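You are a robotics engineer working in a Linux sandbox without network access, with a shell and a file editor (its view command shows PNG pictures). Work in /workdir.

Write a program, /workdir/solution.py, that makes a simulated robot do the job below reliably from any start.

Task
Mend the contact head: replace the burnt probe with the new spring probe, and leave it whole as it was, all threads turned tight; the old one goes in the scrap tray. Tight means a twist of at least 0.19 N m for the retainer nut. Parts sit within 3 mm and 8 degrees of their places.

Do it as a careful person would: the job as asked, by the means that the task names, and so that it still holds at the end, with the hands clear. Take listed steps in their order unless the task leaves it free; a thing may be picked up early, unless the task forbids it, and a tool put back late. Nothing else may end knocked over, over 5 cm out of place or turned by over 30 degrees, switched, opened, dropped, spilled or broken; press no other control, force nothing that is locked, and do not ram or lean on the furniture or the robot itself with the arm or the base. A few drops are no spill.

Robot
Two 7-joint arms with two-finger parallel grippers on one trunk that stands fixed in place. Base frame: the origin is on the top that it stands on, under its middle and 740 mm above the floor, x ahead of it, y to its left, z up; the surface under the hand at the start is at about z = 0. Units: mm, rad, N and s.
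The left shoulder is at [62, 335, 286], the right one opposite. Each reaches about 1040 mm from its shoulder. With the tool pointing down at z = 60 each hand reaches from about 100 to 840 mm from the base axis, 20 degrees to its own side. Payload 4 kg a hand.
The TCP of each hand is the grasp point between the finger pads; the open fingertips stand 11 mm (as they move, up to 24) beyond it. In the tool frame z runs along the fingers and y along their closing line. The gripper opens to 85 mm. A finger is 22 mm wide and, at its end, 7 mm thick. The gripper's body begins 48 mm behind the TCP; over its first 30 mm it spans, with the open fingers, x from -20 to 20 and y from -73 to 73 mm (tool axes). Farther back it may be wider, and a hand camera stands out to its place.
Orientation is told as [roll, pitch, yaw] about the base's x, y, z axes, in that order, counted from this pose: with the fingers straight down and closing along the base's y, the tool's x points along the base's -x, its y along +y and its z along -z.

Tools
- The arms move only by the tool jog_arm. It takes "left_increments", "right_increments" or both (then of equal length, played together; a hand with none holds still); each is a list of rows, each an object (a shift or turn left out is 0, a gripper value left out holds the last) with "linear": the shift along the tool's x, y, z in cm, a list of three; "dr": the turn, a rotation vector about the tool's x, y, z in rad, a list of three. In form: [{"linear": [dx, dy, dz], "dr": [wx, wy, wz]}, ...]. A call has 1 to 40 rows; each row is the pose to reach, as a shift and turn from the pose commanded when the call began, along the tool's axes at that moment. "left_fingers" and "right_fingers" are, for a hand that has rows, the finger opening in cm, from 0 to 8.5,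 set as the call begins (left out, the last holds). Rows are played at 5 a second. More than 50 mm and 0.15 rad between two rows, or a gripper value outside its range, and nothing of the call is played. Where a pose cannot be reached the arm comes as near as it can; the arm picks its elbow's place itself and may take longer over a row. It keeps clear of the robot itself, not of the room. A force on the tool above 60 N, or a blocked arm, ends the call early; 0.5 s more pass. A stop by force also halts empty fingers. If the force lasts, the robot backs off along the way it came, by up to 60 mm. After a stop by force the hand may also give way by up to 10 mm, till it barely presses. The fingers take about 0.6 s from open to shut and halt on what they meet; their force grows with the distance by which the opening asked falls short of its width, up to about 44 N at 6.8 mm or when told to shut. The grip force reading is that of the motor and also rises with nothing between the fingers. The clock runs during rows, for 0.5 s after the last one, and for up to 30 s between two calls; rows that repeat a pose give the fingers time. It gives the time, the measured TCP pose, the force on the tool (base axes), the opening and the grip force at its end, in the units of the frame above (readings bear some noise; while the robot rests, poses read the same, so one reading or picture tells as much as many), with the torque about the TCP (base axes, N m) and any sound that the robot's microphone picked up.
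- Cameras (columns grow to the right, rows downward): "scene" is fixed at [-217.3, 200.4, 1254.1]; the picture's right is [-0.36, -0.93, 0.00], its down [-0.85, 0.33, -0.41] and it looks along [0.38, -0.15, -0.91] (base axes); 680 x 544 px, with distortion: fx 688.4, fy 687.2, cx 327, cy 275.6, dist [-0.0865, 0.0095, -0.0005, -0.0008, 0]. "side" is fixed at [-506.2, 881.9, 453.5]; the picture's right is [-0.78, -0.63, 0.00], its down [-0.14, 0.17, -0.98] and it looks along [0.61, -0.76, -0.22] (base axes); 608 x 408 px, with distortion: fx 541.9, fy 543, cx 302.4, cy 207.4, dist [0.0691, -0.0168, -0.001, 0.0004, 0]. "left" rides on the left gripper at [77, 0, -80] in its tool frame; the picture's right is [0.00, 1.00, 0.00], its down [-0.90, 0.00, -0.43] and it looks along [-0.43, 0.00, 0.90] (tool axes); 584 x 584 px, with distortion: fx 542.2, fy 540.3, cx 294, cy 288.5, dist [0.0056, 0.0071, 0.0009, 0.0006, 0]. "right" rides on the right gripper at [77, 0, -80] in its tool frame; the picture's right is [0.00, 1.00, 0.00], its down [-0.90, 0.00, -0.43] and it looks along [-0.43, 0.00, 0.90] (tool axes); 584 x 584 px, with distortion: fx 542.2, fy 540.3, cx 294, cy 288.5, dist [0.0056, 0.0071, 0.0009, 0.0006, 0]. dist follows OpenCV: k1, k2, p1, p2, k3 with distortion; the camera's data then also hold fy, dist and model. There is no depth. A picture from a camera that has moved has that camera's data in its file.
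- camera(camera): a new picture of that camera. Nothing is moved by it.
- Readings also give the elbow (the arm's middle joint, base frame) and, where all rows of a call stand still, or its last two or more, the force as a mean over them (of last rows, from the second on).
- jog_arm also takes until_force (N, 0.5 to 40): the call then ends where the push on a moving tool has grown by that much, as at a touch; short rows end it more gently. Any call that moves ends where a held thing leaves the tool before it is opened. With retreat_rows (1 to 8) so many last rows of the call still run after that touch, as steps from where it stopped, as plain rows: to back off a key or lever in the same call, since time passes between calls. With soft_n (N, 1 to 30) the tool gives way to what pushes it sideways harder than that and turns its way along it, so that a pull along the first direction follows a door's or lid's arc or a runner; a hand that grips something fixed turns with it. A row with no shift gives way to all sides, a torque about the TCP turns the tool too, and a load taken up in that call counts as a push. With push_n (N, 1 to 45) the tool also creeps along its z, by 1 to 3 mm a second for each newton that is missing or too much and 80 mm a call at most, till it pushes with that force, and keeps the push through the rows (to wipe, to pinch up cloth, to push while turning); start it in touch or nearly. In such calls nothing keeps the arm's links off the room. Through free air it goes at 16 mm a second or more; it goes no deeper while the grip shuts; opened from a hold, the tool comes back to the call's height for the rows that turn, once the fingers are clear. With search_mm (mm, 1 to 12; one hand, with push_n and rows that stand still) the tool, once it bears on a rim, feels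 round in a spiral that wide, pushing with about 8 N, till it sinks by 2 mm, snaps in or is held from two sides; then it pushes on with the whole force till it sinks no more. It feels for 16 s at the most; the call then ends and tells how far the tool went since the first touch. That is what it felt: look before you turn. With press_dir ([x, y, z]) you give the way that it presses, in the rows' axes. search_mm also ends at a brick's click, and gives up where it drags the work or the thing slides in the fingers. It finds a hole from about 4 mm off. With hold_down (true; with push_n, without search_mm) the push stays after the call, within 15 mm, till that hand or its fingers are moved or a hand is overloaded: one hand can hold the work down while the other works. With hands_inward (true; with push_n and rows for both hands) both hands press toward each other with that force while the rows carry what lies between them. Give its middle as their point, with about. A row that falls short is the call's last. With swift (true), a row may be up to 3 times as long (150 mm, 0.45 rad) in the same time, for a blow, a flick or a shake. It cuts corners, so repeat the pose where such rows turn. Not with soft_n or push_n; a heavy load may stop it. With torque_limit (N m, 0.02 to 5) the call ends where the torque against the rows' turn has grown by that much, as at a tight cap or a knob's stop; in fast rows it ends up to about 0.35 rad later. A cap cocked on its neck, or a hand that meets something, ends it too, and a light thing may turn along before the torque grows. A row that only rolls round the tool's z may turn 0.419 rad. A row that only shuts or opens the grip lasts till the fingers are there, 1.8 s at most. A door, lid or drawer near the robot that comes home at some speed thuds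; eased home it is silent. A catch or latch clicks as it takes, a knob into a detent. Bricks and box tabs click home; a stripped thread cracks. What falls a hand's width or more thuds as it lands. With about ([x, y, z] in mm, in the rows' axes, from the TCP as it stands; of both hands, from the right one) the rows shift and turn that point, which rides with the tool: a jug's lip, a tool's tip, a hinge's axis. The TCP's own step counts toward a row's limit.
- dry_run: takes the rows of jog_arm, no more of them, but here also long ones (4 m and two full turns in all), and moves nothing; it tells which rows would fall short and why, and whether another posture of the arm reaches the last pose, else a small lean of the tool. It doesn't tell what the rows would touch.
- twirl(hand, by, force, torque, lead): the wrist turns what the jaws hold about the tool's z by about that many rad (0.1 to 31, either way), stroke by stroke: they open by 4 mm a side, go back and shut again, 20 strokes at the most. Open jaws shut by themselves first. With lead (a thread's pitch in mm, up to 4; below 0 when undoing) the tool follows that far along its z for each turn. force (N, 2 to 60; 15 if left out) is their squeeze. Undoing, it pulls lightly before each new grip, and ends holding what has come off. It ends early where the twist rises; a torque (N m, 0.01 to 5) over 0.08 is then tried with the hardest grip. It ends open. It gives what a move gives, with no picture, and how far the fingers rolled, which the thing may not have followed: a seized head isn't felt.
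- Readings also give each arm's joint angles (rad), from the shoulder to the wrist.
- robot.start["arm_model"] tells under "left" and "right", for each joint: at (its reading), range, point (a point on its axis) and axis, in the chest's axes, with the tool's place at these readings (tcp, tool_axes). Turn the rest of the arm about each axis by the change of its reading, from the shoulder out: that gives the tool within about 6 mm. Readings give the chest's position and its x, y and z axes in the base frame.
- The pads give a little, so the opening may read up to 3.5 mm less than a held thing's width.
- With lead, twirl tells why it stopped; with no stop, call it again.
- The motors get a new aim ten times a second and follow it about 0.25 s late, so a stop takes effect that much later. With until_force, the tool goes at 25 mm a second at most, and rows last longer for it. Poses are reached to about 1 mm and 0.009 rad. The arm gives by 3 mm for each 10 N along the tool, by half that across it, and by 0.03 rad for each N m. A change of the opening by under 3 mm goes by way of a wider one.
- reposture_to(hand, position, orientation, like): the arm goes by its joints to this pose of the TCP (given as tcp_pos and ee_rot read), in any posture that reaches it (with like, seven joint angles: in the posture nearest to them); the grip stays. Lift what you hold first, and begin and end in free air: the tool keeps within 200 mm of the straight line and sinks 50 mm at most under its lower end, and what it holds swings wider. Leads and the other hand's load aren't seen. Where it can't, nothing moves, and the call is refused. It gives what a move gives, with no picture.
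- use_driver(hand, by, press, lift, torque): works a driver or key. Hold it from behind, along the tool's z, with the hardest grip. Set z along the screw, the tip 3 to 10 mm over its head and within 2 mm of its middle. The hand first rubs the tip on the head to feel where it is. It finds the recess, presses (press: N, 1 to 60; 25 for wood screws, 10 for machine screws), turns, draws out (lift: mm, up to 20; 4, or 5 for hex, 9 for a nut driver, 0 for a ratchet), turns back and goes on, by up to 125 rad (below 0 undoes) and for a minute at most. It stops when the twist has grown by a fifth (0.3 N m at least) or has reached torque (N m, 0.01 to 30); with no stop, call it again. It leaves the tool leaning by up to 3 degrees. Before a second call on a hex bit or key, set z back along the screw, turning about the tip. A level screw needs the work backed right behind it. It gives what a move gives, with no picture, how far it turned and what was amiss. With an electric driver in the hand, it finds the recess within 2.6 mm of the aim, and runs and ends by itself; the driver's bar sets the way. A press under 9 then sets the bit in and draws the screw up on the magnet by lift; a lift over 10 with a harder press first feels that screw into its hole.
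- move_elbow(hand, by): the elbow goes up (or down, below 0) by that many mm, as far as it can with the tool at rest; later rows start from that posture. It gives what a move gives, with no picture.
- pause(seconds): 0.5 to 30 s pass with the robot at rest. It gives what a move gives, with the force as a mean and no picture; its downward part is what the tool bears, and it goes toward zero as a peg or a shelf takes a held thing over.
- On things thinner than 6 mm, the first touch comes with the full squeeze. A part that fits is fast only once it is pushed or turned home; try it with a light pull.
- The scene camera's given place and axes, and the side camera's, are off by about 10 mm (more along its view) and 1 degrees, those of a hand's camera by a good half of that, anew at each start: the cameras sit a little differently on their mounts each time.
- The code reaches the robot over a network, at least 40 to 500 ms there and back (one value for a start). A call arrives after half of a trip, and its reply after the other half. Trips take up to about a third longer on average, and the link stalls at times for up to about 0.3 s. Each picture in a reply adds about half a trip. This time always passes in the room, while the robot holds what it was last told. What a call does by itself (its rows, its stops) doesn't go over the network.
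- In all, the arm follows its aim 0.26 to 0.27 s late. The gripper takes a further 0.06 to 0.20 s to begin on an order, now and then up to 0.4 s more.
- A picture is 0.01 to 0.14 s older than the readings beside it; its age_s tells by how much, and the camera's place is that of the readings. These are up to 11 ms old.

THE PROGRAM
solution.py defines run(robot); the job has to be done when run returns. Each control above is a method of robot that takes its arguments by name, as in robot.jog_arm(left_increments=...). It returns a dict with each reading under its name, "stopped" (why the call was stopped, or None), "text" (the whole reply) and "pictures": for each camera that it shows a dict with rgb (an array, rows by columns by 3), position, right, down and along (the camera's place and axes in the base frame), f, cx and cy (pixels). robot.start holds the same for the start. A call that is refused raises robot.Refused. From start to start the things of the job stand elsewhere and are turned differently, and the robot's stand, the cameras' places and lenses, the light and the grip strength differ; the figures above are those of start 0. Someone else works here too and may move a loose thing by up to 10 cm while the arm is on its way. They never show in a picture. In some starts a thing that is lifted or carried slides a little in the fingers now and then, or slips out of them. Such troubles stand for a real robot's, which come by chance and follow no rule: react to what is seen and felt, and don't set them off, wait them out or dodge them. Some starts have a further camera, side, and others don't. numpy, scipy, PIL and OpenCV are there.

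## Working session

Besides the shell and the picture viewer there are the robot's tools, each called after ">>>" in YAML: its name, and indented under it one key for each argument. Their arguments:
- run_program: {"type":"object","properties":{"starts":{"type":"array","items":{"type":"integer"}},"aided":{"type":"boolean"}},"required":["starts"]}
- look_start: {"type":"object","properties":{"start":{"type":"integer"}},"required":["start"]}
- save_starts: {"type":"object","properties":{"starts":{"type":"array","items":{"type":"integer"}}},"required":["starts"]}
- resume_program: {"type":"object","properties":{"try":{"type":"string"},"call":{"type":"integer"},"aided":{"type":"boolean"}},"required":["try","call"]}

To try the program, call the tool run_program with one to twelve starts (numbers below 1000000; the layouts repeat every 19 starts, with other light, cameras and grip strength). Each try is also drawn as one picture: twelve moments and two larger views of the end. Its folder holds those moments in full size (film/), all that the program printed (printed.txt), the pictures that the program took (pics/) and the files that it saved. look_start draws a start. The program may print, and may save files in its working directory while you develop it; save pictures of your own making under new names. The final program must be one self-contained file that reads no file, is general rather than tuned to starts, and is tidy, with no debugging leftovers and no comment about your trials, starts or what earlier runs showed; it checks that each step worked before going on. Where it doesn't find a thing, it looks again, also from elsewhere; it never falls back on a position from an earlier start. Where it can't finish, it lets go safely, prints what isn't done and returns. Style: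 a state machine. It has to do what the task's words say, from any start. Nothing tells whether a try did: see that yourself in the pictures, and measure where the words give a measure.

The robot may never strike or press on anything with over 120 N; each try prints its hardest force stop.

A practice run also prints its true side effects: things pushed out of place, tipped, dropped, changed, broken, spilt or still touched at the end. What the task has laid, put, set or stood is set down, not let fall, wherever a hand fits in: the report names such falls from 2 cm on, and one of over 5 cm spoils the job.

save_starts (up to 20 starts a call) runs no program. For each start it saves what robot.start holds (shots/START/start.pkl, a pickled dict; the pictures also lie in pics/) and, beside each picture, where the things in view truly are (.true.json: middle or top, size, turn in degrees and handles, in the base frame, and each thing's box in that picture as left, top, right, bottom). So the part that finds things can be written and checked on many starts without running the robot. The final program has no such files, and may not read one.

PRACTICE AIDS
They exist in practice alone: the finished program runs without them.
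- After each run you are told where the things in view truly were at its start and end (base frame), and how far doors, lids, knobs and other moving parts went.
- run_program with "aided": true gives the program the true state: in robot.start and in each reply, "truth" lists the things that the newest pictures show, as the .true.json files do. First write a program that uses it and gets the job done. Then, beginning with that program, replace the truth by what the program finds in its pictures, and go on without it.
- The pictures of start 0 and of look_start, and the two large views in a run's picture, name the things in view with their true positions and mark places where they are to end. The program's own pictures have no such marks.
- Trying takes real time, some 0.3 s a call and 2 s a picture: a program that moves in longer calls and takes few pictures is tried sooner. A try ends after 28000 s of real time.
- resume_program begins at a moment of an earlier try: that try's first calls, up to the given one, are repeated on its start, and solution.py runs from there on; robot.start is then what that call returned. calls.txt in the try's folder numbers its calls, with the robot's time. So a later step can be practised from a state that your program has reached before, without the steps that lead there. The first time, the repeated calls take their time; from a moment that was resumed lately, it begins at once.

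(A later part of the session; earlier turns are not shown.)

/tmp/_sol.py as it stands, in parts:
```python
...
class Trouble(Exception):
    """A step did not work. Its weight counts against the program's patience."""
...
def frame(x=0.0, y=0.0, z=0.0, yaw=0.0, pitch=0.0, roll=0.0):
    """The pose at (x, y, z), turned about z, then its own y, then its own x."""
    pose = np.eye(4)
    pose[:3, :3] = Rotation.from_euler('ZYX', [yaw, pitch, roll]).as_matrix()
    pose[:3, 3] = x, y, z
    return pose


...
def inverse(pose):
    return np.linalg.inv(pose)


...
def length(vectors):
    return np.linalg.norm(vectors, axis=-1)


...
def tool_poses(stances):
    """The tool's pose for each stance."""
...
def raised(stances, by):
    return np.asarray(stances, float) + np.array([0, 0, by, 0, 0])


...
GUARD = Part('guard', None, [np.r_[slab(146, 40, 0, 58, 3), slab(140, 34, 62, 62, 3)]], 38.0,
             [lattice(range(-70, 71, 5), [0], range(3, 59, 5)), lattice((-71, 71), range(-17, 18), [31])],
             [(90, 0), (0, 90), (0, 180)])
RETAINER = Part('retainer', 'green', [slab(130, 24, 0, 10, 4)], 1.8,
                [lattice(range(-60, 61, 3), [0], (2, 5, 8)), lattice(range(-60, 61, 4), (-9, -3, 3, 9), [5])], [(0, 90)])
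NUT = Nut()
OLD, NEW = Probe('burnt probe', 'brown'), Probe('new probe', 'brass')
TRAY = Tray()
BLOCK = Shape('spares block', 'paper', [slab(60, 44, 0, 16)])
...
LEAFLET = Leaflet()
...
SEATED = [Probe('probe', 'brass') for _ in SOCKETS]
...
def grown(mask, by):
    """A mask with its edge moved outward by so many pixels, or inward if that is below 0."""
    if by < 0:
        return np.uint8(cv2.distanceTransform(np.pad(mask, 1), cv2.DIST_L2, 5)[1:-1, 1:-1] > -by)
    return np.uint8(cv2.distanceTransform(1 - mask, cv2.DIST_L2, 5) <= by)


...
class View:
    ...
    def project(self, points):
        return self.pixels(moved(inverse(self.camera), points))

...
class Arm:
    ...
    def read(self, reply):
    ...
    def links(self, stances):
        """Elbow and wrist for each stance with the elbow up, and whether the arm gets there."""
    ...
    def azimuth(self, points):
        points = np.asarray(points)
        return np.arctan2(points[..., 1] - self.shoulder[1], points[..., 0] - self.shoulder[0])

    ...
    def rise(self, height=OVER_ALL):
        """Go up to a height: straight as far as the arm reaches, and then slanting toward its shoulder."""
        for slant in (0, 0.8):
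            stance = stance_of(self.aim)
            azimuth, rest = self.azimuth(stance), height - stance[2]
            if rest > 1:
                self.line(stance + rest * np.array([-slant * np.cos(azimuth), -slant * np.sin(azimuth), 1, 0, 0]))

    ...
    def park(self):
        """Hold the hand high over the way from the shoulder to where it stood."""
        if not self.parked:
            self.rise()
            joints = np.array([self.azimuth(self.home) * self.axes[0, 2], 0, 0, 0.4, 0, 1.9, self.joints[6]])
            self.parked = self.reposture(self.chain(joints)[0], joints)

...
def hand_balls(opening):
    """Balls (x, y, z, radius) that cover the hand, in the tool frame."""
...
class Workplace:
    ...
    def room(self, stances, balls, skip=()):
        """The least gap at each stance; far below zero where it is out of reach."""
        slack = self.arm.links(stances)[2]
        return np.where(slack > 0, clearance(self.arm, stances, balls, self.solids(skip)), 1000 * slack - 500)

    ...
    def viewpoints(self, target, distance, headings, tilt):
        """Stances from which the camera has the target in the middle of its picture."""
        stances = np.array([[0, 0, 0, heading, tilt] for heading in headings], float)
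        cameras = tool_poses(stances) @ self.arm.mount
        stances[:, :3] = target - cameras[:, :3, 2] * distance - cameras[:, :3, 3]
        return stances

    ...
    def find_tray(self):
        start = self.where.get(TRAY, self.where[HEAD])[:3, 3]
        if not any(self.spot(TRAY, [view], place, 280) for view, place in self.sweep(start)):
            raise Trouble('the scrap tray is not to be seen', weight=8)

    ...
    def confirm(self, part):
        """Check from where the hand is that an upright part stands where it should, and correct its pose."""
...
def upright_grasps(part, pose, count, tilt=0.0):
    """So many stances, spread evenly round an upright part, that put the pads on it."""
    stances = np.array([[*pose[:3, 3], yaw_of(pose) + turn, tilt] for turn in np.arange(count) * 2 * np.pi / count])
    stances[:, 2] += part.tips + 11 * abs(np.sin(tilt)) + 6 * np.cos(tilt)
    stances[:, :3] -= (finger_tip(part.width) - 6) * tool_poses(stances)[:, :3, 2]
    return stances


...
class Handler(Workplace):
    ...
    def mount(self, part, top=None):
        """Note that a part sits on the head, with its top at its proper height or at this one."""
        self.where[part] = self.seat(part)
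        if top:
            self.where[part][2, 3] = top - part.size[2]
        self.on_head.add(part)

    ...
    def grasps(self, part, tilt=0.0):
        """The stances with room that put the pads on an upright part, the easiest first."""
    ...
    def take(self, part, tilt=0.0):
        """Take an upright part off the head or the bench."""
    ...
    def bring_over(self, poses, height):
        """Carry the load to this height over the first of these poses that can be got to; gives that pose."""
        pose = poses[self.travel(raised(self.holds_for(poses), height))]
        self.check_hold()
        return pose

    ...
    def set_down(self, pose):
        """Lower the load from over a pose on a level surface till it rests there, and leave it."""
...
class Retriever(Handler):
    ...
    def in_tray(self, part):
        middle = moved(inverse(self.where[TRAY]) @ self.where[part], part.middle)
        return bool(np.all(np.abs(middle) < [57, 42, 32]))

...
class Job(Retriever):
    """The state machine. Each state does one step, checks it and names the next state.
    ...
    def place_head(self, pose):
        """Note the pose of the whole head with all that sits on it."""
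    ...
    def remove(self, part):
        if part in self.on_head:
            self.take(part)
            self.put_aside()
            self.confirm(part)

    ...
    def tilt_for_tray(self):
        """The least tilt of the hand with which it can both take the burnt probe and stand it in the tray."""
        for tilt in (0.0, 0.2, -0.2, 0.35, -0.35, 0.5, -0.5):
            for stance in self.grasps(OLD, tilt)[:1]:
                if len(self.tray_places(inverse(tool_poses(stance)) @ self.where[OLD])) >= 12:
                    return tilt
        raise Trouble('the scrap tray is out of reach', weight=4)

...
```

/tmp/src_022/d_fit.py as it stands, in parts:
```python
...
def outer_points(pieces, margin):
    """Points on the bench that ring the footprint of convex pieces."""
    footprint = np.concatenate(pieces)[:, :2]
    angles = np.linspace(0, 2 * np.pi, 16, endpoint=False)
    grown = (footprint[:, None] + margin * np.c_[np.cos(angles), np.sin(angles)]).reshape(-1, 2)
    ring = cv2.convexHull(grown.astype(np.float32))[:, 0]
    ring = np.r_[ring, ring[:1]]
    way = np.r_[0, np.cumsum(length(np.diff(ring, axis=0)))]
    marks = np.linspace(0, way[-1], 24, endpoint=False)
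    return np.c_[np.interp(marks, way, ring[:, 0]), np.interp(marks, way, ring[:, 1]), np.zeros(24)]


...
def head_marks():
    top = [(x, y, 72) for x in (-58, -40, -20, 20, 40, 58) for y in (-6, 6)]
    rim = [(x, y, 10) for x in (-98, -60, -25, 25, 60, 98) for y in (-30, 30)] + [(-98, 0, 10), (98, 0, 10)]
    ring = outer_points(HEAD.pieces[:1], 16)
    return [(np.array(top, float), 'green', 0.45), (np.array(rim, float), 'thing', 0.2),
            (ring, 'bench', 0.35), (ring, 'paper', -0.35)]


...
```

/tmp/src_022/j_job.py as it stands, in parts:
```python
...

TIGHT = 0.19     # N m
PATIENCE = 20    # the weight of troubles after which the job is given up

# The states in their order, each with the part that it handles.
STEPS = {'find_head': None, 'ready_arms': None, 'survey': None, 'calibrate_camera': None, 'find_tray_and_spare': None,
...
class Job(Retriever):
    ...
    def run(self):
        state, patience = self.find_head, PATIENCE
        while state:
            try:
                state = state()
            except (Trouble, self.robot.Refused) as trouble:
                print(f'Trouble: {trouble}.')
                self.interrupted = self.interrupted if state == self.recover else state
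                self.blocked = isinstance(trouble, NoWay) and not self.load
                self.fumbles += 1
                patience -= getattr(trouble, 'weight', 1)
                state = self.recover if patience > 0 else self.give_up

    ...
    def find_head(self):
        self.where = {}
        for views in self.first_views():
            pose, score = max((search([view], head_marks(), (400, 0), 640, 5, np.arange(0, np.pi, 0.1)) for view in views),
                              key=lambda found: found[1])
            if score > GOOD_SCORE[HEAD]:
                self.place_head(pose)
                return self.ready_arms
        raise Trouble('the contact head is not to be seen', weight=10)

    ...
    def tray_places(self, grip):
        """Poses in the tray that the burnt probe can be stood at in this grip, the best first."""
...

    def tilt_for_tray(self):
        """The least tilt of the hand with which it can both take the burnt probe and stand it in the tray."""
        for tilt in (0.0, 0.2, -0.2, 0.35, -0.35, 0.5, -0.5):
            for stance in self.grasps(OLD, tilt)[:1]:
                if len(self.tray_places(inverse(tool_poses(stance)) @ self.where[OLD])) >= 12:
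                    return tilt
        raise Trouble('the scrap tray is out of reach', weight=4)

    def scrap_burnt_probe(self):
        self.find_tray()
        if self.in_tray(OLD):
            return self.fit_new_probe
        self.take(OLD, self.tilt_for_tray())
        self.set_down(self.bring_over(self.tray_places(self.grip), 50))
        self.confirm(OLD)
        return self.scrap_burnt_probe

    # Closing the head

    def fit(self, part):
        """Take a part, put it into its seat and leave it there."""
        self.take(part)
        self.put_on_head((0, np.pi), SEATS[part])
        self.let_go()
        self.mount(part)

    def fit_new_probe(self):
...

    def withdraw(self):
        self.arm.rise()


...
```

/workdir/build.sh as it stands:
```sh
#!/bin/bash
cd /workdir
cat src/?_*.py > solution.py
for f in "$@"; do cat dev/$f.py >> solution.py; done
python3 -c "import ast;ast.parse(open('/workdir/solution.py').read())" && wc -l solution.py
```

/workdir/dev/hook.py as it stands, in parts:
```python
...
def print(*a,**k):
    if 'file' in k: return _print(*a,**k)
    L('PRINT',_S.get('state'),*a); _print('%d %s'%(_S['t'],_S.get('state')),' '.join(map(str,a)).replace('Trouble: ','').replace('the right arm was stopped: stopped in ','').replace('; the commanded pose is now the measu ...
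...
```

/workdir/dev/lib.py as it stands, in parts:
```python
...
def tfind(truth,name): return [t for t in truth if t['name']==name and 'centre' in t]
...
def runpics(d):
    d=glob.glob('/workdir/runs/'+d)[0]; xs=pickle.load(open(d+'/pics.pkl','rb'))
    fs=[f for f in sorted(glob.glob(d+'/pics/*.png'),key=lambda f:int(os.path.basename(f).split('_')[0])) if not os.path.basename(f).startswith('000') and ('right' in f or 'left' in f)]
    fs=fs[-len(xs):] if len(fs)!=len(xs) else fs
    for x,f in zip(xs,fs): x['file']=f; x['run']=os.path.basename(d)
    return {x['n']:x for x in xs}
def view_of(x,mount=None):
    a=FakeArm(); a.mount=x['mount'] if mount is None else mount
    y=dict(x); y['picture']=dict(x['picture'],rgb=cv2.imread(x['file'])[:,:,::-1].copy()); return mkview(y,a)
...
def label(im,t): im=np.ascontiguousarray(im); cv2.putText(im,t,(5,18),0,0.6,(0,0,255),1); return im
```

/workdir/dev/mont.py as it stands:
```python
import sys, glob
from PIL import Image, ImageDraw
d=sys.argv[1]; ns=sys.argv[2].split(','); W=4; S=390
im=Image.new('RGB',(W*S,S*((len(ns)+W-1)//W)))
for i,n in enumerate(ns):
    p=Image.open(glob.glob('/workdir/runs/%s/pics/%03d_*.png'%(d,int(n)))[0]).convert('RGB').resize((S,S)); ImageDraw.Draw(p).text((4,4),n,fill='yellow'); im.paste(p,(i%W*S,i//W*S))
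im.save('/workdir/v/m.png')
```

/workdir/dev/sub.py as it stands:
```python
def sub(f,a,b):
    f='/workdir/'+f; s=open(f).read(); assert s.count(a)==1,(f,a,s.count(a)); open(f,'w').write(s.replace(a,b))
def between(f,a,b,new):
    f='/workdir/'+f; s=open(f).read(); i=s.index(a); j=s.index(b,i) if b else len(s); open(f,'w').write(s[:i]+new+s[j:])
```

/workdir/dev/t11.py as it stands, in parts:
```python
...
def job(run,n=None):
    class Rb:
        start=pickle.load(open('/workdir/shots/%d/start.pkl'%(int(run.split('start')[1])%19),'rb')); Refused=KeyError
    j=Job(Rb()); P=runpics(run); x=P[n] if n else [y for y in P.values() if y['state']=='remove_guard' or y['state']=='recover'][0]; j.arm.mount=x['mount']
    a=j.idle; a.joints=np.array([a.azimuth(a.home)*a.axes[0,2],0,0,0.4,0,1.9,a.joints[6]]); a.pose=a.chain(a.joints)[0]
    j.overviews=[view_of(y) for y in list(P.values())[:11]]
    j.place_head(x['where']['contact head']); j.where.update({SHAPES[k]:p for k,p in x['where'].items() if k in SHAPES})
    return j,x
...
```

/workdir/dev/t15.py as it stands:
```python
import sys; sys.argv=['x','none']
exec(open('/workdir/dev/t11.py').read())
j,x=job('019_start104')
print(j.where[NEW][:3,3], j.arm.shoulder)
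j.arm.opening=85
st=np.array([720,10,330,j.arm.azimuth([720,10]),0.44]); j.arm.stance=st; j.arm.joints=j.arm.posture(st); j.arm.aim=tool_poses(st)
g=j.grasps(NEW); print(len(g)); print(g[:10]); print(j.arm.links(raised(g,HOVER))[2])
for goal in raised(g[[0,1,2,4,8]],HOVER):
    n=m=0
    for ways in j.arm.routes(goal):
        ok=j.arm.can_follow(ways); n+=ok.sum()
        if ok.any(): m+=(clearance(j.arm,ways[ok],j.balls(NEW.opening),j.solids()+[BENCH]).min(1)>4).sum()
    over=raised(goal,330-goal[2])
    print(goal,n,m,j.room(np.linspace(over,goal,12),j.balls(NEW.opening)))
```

```bash
cd /workdir; cat dev/lib.py; grep -n "mont" dev/*.py | grep -v "^dev/mont" | cut -c1-200; ls dev dev/__pycache__ 2>/dev/null
```

```text
import sys; sys.path.insert(0,'/workdir/dev')
from data import *
import os
_src=''.join(open('/workdir/src/'+f).read() for f in sorted(os.listdir('/workdir/src')) if f[1]=='_' and f.endswith('.py'))
open('/tmp/_sol.py','w').write(_src)
exec(compile(_src,'/tmp/_sol.py','exec'))
import mont
NOMINAL=np.eye(4); NOMINAL[:3,:3]=Cn; NOMINAL[:3,3]=cn
class FakeArm:
    def __init__(s): s.mount=NOMINAL.copy()
def mkview(x,arm):
    arm.pose=x['tool']; arm.width=x['width']; v=View(x['picture'],arm); v.rgb=x['picture']['rgb']; v.x=x; return v
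def draw(v,items,im=None):
    im=v.rgb[:,:,::-1].copy() if im is None else im
    for pieces,pose in items:
        for p in pieces:
            f=v.project(moved(pose,p)).astype(np.float32); h=cv2.convexHull(f)
            cv2.polylines(im,[np.round(h*16).astype(np.int32)],True,(0,0,255),1,cv2.LINE_AA,4)
    return im
def old9(f,arm):
    p=pickle.load(open(glob.glob('/workdir/runs/'+f)[0],'rb')); c,C=cam(p); T=np.eye(4); T[:3,:3]=C@Cn.T; T[:3,3]=c-np.array([0.6,-1.1,0.7])-T[:3,:3]@cn
    return mkview(dict(picture=p,tool=T,width=p['last']['right_width'],truth=p['truth']),arm)
def tpose(t): return frame(t['centre'][0],t['centre'][1],t['foot_top_z'][0],np.radians(t['yaw']))
def tfind(truth,name): return [t for t in truth if t['name']==name and 'centre' in t]
SHAPES={s.name:s for s in (GUARD,NUT,RETAINER,OLD,NEW,TRAY,BLOCK,HEAD,LEAFLET)}
TNAMES={'guard':'probe guard','nut':'retainer nut','retainer':'probe retainer','burnt probe':'burnt probe','new probe':'spring probe','scrap tray':'scrap tray','spares block':'spares block'}
def runpics(d):
    d=glob.glob('/workdir/runs/'+d)[0]; xs=pickle.load(open(d+'/pics.pkl','rb'))
    fs=[f for f in sorted(glob.glob(d+'/pics/*.png'),key=lambda f:int(os.path.basename(f).split('_')[0])) if not os.path.basename(f).startswith('000') and ('right' in f or 'left' in f)]
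    fs=fs[-len(xs):] if len(fs)!=len(xs) else fs
    for x,f in zip(xs,fs): x['file']=f; x['run']=os.path.basename(d)
    return {x['n']:x for x in xs}
def view_of(x,mount=None):
    a=FakeArm(); a.mount=x['mount'] if mount is None else mount
    y=dict(x); y['picture']=dict(x['picture'],rgb=cv2.imread(x['file'])[:,:,::-1].copy()); return mkview(y,a)
def others_of(x,skip): return [p for k,pose in x['where'].items() if k!=skip for p in SHAPES[k].at(pose)]
def gray(a): return (np.clip(a,0,1)*255).astype(np.uint8)[:,:,None].repeat(3,2)
def label(im,t): im=np.ascontiguousarray(im); cv2.putText(im,t,(5,18),0,0.6,(0,0,255),1); return im
dev/a1.py:2:from mont import mont
dev/a1.py:11:mont(ims,'/workdir/v/m.png',2)
dev/a3.py:2:from mont import mont
dev/a3.py:21:    mont(ims,'/workdir/v/m.png',3)
dev/a3.py:26:    mont(ims,'/workdir/v/m2.png',3)
dev/f2.py:7:mont.mont(ims,'/workdir/v/m.png',8,1.0)
dev/fallen.py:30:    mont.mont(ims,'/workdir/v/m.png',8,1.0)
dev/lib.py:7:import mont
dev/show.py:10:mont.mont(ims,'/workdir/v/m.png',cols,sc)
dev/t1.py:25:    mont.mont(ims,'/workdir/v/m_%s.png'%name[:3],8,1.0)
dev/t1.py:26:    if bad: mont.mont(bad,'/workdir/v/bad_%s.png'%name[:3],4,0.5)
dev/t10.py:21:mont.mont(ims[:24],'/workdir/v/m.png',6,0.42)
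dev/t12.py:18:mont.mont(ims,'/workdir/v/m.png',len(vs),1.0)
dev/t2.py:18:mont.mont(ims,'/workdir/v/m.png',8,1.0)
dev/t6.py:12:mont.mont([i[k] for k in range(4) for i in ims],'/workdir/v/m.png',len(ims),1.0)
dev/t7.py:12:mont.mont([i[k] for k in range(3) for i in ims],'/workdir/v/m.png',len(ims),0.6)
dev/t8.py:21:mont.mont(ims,'/workdir/v/m.png',min(5,len(vs)),1.0)
dev/t9.py:17:mont.mont(ims,'/workdir/v/m.png',4,0.65)
dev:
a1.py
a2.py
a3.py
collect.py
data.py
drop.py
e1.py
e2.py
e3.py
e4.py
e5.py
e6.py
e7.py
f2.py
fallen.py
geo.py
hook.py
lg.sh
lib.py
mont.py
moved.py
resume.json
resume.py
ret.py
show.py
slides.py
stats.py
sub.py
t1.py
t10.py
t11.py
t12.py
t13.py
t14.py
t15.py
t2.py
t3.py
t4.py
t5.py
t6.py
t7.py
t8.py
t9.py
two.py
xlib.py
```

```bash
cd /workdir; mv dev/mont.py dev/pm.py; cat > dev/mont.py <<'E'
import cv2, numpy as np
def mont(ims,path,cols,scale=1.0):
    ims=[cv2.resize(i,None,fx=scale,fy=scale,interpolation=cv2.INTER_AREA) if scale!=1 else i for i in ims]
    h=max(i.shape[0] for i in ims); w=max(i.shape[1] for i in ims)
    out=np.zeros((h*((len(ims)+cols-1)//cols),w*cols,3),np.uint8)
    for k,i in enumerate(ims): out[k//cols*h:,k%cols*w:][:i.shape[0],:i.shape[1]]=i
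    cv2.imwrite(path,out)
E
python3 dev/t15.py
```

```text
[218.67 -93.03   0.  ] [  59.97 -330.02  285.9 ]
0
[]
[]Traceback (most recent call last):
  File "/workdir/dev/t15.py", line 8, in <module>
    for goal in raised(g[[0,1,2,4,8]],HOVER):
                       ~^^^^^^^^^^^^^
IndexError: index 0 is out of bounds for axis 0 with size 0
```

```bash
cd /workdir; cat > dev/t15.py <<'E'
import sys; sys.argv=['x','none']
exec(open('/workdir/dev/t11.py').read())
j,x=job('019_start104')
a=j.arm
print(a.upper,a.fore,a.hand)
for tilt in (0,-0.15,-0.3,0.2):
    g=upright_grasps(NEW,j.where[NEW],8,tilt)
    for h in (0,35,70):
        s=raised(g,h); e,w,sl=a.links(s)
        print(tilt,h,sl.round(2),length(w-a.shoulder).round()[0], j.room(s,hand_balls(NEW.opening),[NEW]).round())
E
python3 dev/t15.py
```

```text
420.83879702479913 314.3636024077724 309.50008077544663
0 0 [-0.04 -0.04 -0.04 -0.04 -0.04 -0.04 -0.57 -0.04] 293.0 [ -535.  -535.  -535.  -535.  -535.  -535. -1071.  -535.]
0 35 [ 0.11  0.11  0.11  0.11  0.11  0.07 -0.57  0.11] 302.0 [   53.    53.    61.    59.    53.    53. -1071.    59.]
0 70 [ 0.25  0.25  0.25  0.25  0.25  0.07 -0.57  0.21] 316.0 [   82.    82.    87.    86.    82.    82. -1071.    86.]
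-0.15 0 [ 0.04  0.17  0.21  0.15  0.01 -0.17 -0.28 -0.13] 300.0 [  37.   37.   48.   45.   37. -665. -785. -635.]
-0.15 35 [ 0.17  0.29  0.33  0.28  0.14 -0.04 -0.48 -0.01] 309.0 [  55.   54.   62.   60.   54. -537. -981. -506.]
-0.15 70 [ 0.3   0.42  0.46  0.4   0.28  0.12 -0.52  0.14] 322.0 [   84.    82.    88.    86.    82.    84. -1021.    88.]
-0.3 0 [ 0.17  0.37  0.43  0.34  0.13 -0.28 -0.6  -0.16] 312.0 [   38.    36.    48.    45.    19.  -782. -1098.  -664.]
-0.3 35 [ 0.28  0.48  0.54  0.45  0.24 -0.18 -0.47 -0.06] 320.0 [  57.   54.   62.   60.   39. -675. -975. -563.]
-0.3 70 [ 0.4   0.59  0.65  0.56  0.36 -0.02 -0.3   0.08] 332.0 [  86.   83.   88.   87.   68. -524. -804.   90.]
0.2 0 [ 0.05 -0.14 -0.57 -0.12  0.08 -0.25 -0.6  -0.18] 294.0 [   36.  -644. -1071.  -617.    37.  -750. -1102.  -675.]
0.2 35 [ 0.17 -0.06 -0.22 -0.02  0.2  -0.21 -0.6  -0.12] 304.0 [   54.  -561.  -723.  -518.    56.  -708. -1099.  -622.]
0.2 70 [ 0.3   0.08 -0.04  0.12  0.33 -0.18 -0.6  -0.08] 316.0 [   82.    85.  -541.    89.    85.  -676. -1096.  -583.]
```

```bash
cd /workdir; cat > dev/t16.py <<'E'
import sys; sys.argv=['x','none']
exec(open('/workdir/dev/t11.py').read())
j,x=job('021_start112')
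print(j.arm.limits)
seen={(30,-190,90),(130,-290,90),(-20,-240,90),(80,-240,90),(30,-290,90),(-470,10,0),(-570,10,0),(-370,-40,45)}
for face,xs,ys in ((90,range(-170,281,50),range(-140,-391,-50)),(45,range(-570,-169,50),range(60,-341,-50)),(0,range(-670,-319,50),range(110,-241,-50))):
    print('facing',face,'xs',list(xs))
    for y in ys:
        row=[]
        for xx in xs:
            head=inverse(frame(xx,y,0,np.radians(face)))
            j.where={}; j.overviews=[]; j.place_head(head); j.where[TRAY]=head@frame(250,20); j.where[LEAFLET]=head@frame(0,190); j.where[BLOCK]=head@frame(-210,0)
            s=''
            for p in (GUARD,NUT,RETAINER):
                s+=p.name[0] if not len(j.grasps(p)) else '.'
                j.on_head.discard(p); del j.where[p]
            j.socket=26; j.on_head.remove(SEATED[2]); del j.where[SEATED[2]]; j.mount(OLD)
            s+='p' if not len(j.grasps(OLD)) else '.'
            try: t=j.tilt_for_tray(); s+='.' if t==0 else '~'
            except Trouble: s+='t'
            row.append(s+('*' if (xx,y,face) in seen else ' '))
        print('%5d'%y,' '.join(row),flush=True)
E
timeout 560 python3 dev/t16.py
```

```text
[[-3.05 -2.2  -3.05  0.03 -3.05 -2.04 -3.05]
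 [ 3.05  2.2   3.05  2.53  3.05  2.04  3.05]]
facing 90 xs [-170, -120, -70, -20, 30, 80, 130, 180, 230, 280]
 -140 gnrpt  ..rpt  ....t  ....t  ....~  ....~  ....~  .....  g.rp~  gnrp~ 
 -190 gnrp~  ...p~  ....~  ....~  ....~* ....~  ....~  .....  .....  ..... 
 -240 ...p~  ....~  ....~  ....~* ....~  ....~* .....  .....  .....  ..... 
 -290 ....~  ....~  ....~  ....~  ....~* .....  .....* .....  .....  ..... 
 -340 .....  .....  .....  .....  .....  .....  .....  .....  .....  ..... 
 -390 .....  .....  .....  .....  .....  .....  .....  .....  .....  ..... 
facing 45 xs [-570, -520, -470, -420, -370, -320, -270, -220, -170]
   60 .....  .....  .....  gnrp~  gnrp~  gnrp~  gnrpt  gnrpt  gnrp~ 
   10 .....  .....  .....  .....  gnrp~  gnrp~  gnrp~  gnrp~  gnrp~ 
  -40 .....  .....  .....  .....  .....* .....  ...p~  ...p~  ..... 
  -90 .....  .....  .....  .....  .....  .....  .....  .....  ..... 
 -140 .....  .....  .....  .....  .....  .....  .....  .....  ..... 
 -190 .....  .....  .....  .....  .....  .....  .....  .....  ..... 
 -240 .....  .....  .....  .....  .....  .....  .....  .....  ..... 
 -290 ....~  .....  .....  .....  .....  .....  .....  .....  ..... 
 -340 ....~  ....~  .....  .....  .....  .....  .....  .....  ..... 
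facing 0 xs [-670, -620, -570, -520, -470, -420, -370, -320]
  110 ....t  ....~  ....~  ....~  .....  .....  .....  ..... 
   60 ....t  ....t  ....~  ....~  .....  .....  .....  ..... 
   10 ...pt  ....t  ....~* ....~  ....~* .....  .....  ..... 
  -40 gnrpt  ....t  ....~  ....~  ....~  .....  .....  ..... 
  -90 gnrpt  gnrpt  ....t  ....~  ....~  ....~  .....  ..... 
 -140 gnrpt  gnrpt  ...pt  ....t  ....~  ....~  ....~  ..... 
 -190 gnrpt  gnrpt  gnrpt  .n.pt  ....~  ....~  ....~  ....~ 
 -240 gnrpt  gnrpt  gnrpt  gnrpt  gnrpt  ....~  ....~  ....~ 
```

```bash
cd /workdir; cat > dev/t17.py <<'E'
exec(open('/workdir/dev/lib.py').read())
ims={0:[],180:[]}
for run in sorted(glob.glob('/workdir/runs/0[12][1389]_*')):
    if not os.path.exists(run+'/pics.pkl'): continue
    try: P=runpics(os.path.basename(run))
    except Exception: continue
    best={}
    for x in P.values():
        t=tfind(x['truth'] or [],'probe retainer')
        if not t or t[0]['centre'][2]>8 or x['load']: continue
        k=180 if t[0]['tilt']>170 else 0 if t[0]['tilt']<5 else None
        if k is None: continue
        cam=(x['tool']@x['mount'])[:3,3]; d=length(cam-t[0]['centre'])
        if d<best.get(k,(230,))[0]: best[k]=d,x,t[0]
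    for k,(d,x,t) in best.items():
        if len(ims[k])<4:
            v=view_of(x); p=v.project(np.array([t['centre']]))[0].astype(int)
            im=cv2.getRectSubPix(v.rgb[:,:,::-1].copy(),(130,260),tuple(map(float,p-[0,50])))
            ims[k].append(label(cv2.resize(im,None,fx=2,fy=2,interpolation=cv2.INTER_CUBIC),'%s %d'%(os.path.basename(run)[-3:],k)))
mont.mont(ims[0]+ims[180],'/workdir/v/m.png',4)
print({k:len(v) for k,v in ims.items()})
E
python3 dev/t17.py
```

```text
{0: 4, 180: 4}
```

View /workdir/v/m.png

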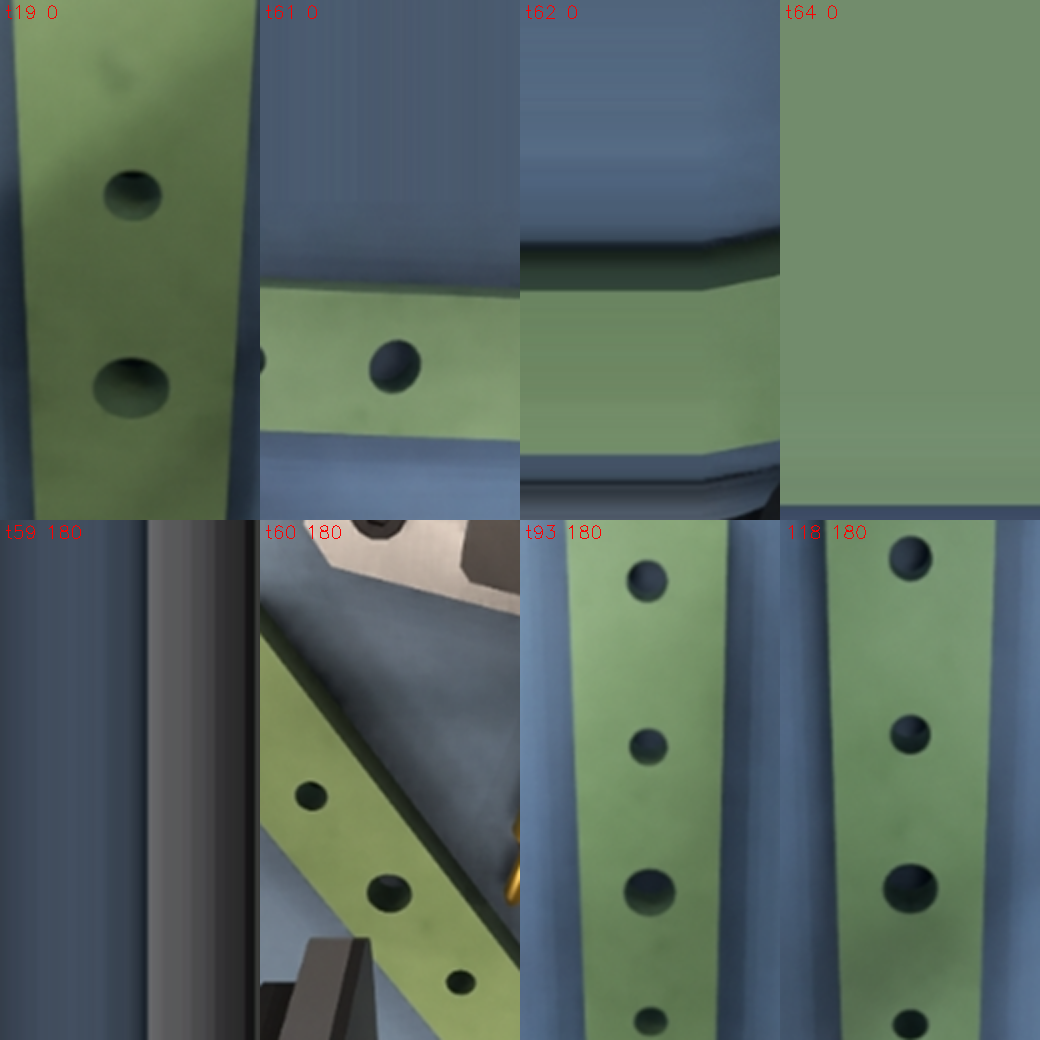

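```bash
cd /workdir; cat > /tmp/e.py <<'E'
exec(open('/workdir/dev/sub.py').read())
J='j_job'
import inspect; print(inspect.getsource(sub) if False else open('/workdir/dev/sub.py').read())
E
python3 /tmp/e.py
```

```text
def sub(f,a,b):
    f='/workdir/'+f; s=open(f).read(); assert s.count(a)==1,(f,a,s.count(a)); open(f,'w').write(s.replace(a,b))
def between(f,a,b,new):
    f='/workdir/'+f; s=open(f).read(); i=s.index(a); j=s.index(b,i) if b else len(s); open(f,'w').write(s[:i]+new+s[j:])
```

```bash
cd /workdir; cat > /tmp/e.py <<'E'
exec(open('/workdir/dev/sub.py').read())
J='src/j_job.py'
sub(J,"""            except (Trouble, self.robot.Refused) as trouble:
                print(f'Trouble: {trouble}.')
                self.interrupted""","""            except Exception as trouble:   # whatever goes wrong, no part may be left hanging in the fingers
                print(f'Trouble: {trouble}.')
                self.interrupted""")
sub(J,"patience -= getattr(trouble, 'weight', 1)","patience -= getattr(trouble, 'weight', 2)")
sub(J,"""            except (Trouble, self.robot.Refused) as trouble:
                print(f'Trouble: {trouble}.')
        names""","""            except Exception as trouble:
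                print(f'Trouble: {trouble}.')
        names""")
between(J,"    def tilt_for_tray(self):","    # Closing the head",'''    def tilt_for_tray(self):
        """The least tilt of the hand with which it can both take the burnt probe and stand it in the tray, if any."""
        steep = () if OLD in self.on_head else (0.7, 0.9)
        for tilt in (0.0, 0.2, -0.2, 0.35, -0.35, 0.5, -0.5, *steep):
            for stance in self.grasps(OLD, tilt)[:1]:
                if len(self.tray_places(inverse(tool_poses(stance)) @ self.where[OLD])) >= 12:
                    return tilt
        return None

    def scrap_burnt_probe(self):
        """Stand the burnt probe in the tray; for a far tray it is first taken anew from the bench, with a steeper tilt."""
        self.find_tray()
        if self.in_tray(OLD):
            return self.fit_new_probe
        tilt = self.tilt_for_tray()
        if tilt is not None:
            self.take(OLD, tilt)
            self.set_down(self.bring_over(self.tray_places(self.grip), 50))
            self.confirm(OLD)
        elif OLD in self.on_head:
            self.remove(OLD)
        else:
            raise Trouble('the scrap tray is out of reach', weight=4)
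        return self.scrap_burnt_probe

''')
sub(J,"""    def withdraw(self):
        self.arm.rise()""","""    def withdraw(self):
        self.arm.park()""")
sub(J,"""PATIENCE = 20    # the weight of troubles after which the job is given up
""","""PATIENCE = 20    # the weight of troubles after which the job is given up
WORK_AREA = (400, 0), 640   # the middle and the radius of the bench before the robot
""")
sub(J,"""TIGHT = 0.19     # N m
PATIENCE = 20    # the""","""TIGHT = 0.19                # N m
PATIENCE = 20               # the""")
sub(J,"head_marks(), (400, 0), 640, 5,","head_marks(), *WORK_AREA, 5,")
D='src/d_fit.py'
sub(D,"""    grown = (footprint[:, None] + margin * np.c_[np.cos(angles), np.sin(angles)]).reshape(-1, 2)
    ring = cv2.convexHull(grown.astype(np.float32))[:, 0]""","""    widened = (footprint[:, None] + margin * np.c_[np.cos(angles), np.sin(angles)]).reshape(-1, 2)
    ring = cv2.convexHull(widened.astype(np.float32))[:, 0]""")
E
python3 /tmp/e.py
cat > dev/t18.py <<'E'
import sys; sys.argv=['x','none']
exec(open('/workdir/dev/t11.py').read())
j,x=job('021_start112')
for xx,y,face in ((-620,10,0),(-670,10,0),(-620,60,0),(-620,-40,0),(-570,-90,0),(-520,-140,0),(-670,110,0),(-20,-140,90),(30,-140,90),(-570,10,0)):
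    head=inverse(frame(xx,y,0,np.radians(face)))
    j.where={}; j.overviews=[]; j.place_head(head); j.where[TRAY]=head@frame(250,20); j.where[LEAFLET]=head@frame(0,190); j.where[BLOCK]=head@frame(-210,0)
    for p in (GUARD,NUT,RETAINER): j.on_head.discard(p); del j.where[p]
    j.where[OLD]=head@frame(-30,-130)
    t=j.tilt_for_tray()
    hs=j.arm.azimuth(j.where[TRAY][:3,3])+np.array([0,0.5,-0.5,1,-1]); st=np.concatenate([j.viewpoints(j.where[TRAY][:3,3],440,hs,k) for k in (0.44,0.2,0,0.7)]); st=st[st[:,2]>310]
    print(xx,y,face,t,(j.room(st,hand_balls(85))>15).sum())
E
python3 dev/t18.py
```

```text
-620 10 0 0.7 0
-670 10 0 0.9 0
-620 60 0 0.7 0
-620 -40 0 0.7 0
-570 -90 0 0.7 0
-520 -140 0 0.7 0
-670 110 0 0.7 0
-20 -140 90 None 0
30 -140 90 None 0
-570 10 0 0.5 0
```

```bash
cd /workdir; cat > dev/far.py <<'E'

def _far(self,_f=Job.tilt_for_tray):
    d=length(self.where[TRAY][:2,3]-self.arm.shoulder[:2])
    if d<700: return _f(self)
    if OLD in self.on_head: return None
    for tilt in ((0.9,0.7) if d>800 else (0.7,)):
        for stance in self.grasps(OLD, tilt)[:1]:
            if len(self.tray_places(inverse(tool_poses(stance)) @ self.where[OLD])) >= 12:
                print('steep',tilt); return tilt
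    return _f(self)
Job.tilt_for_tray=_far
E
./build.sh hook two drop far
```

```text
2270 solution.py
```

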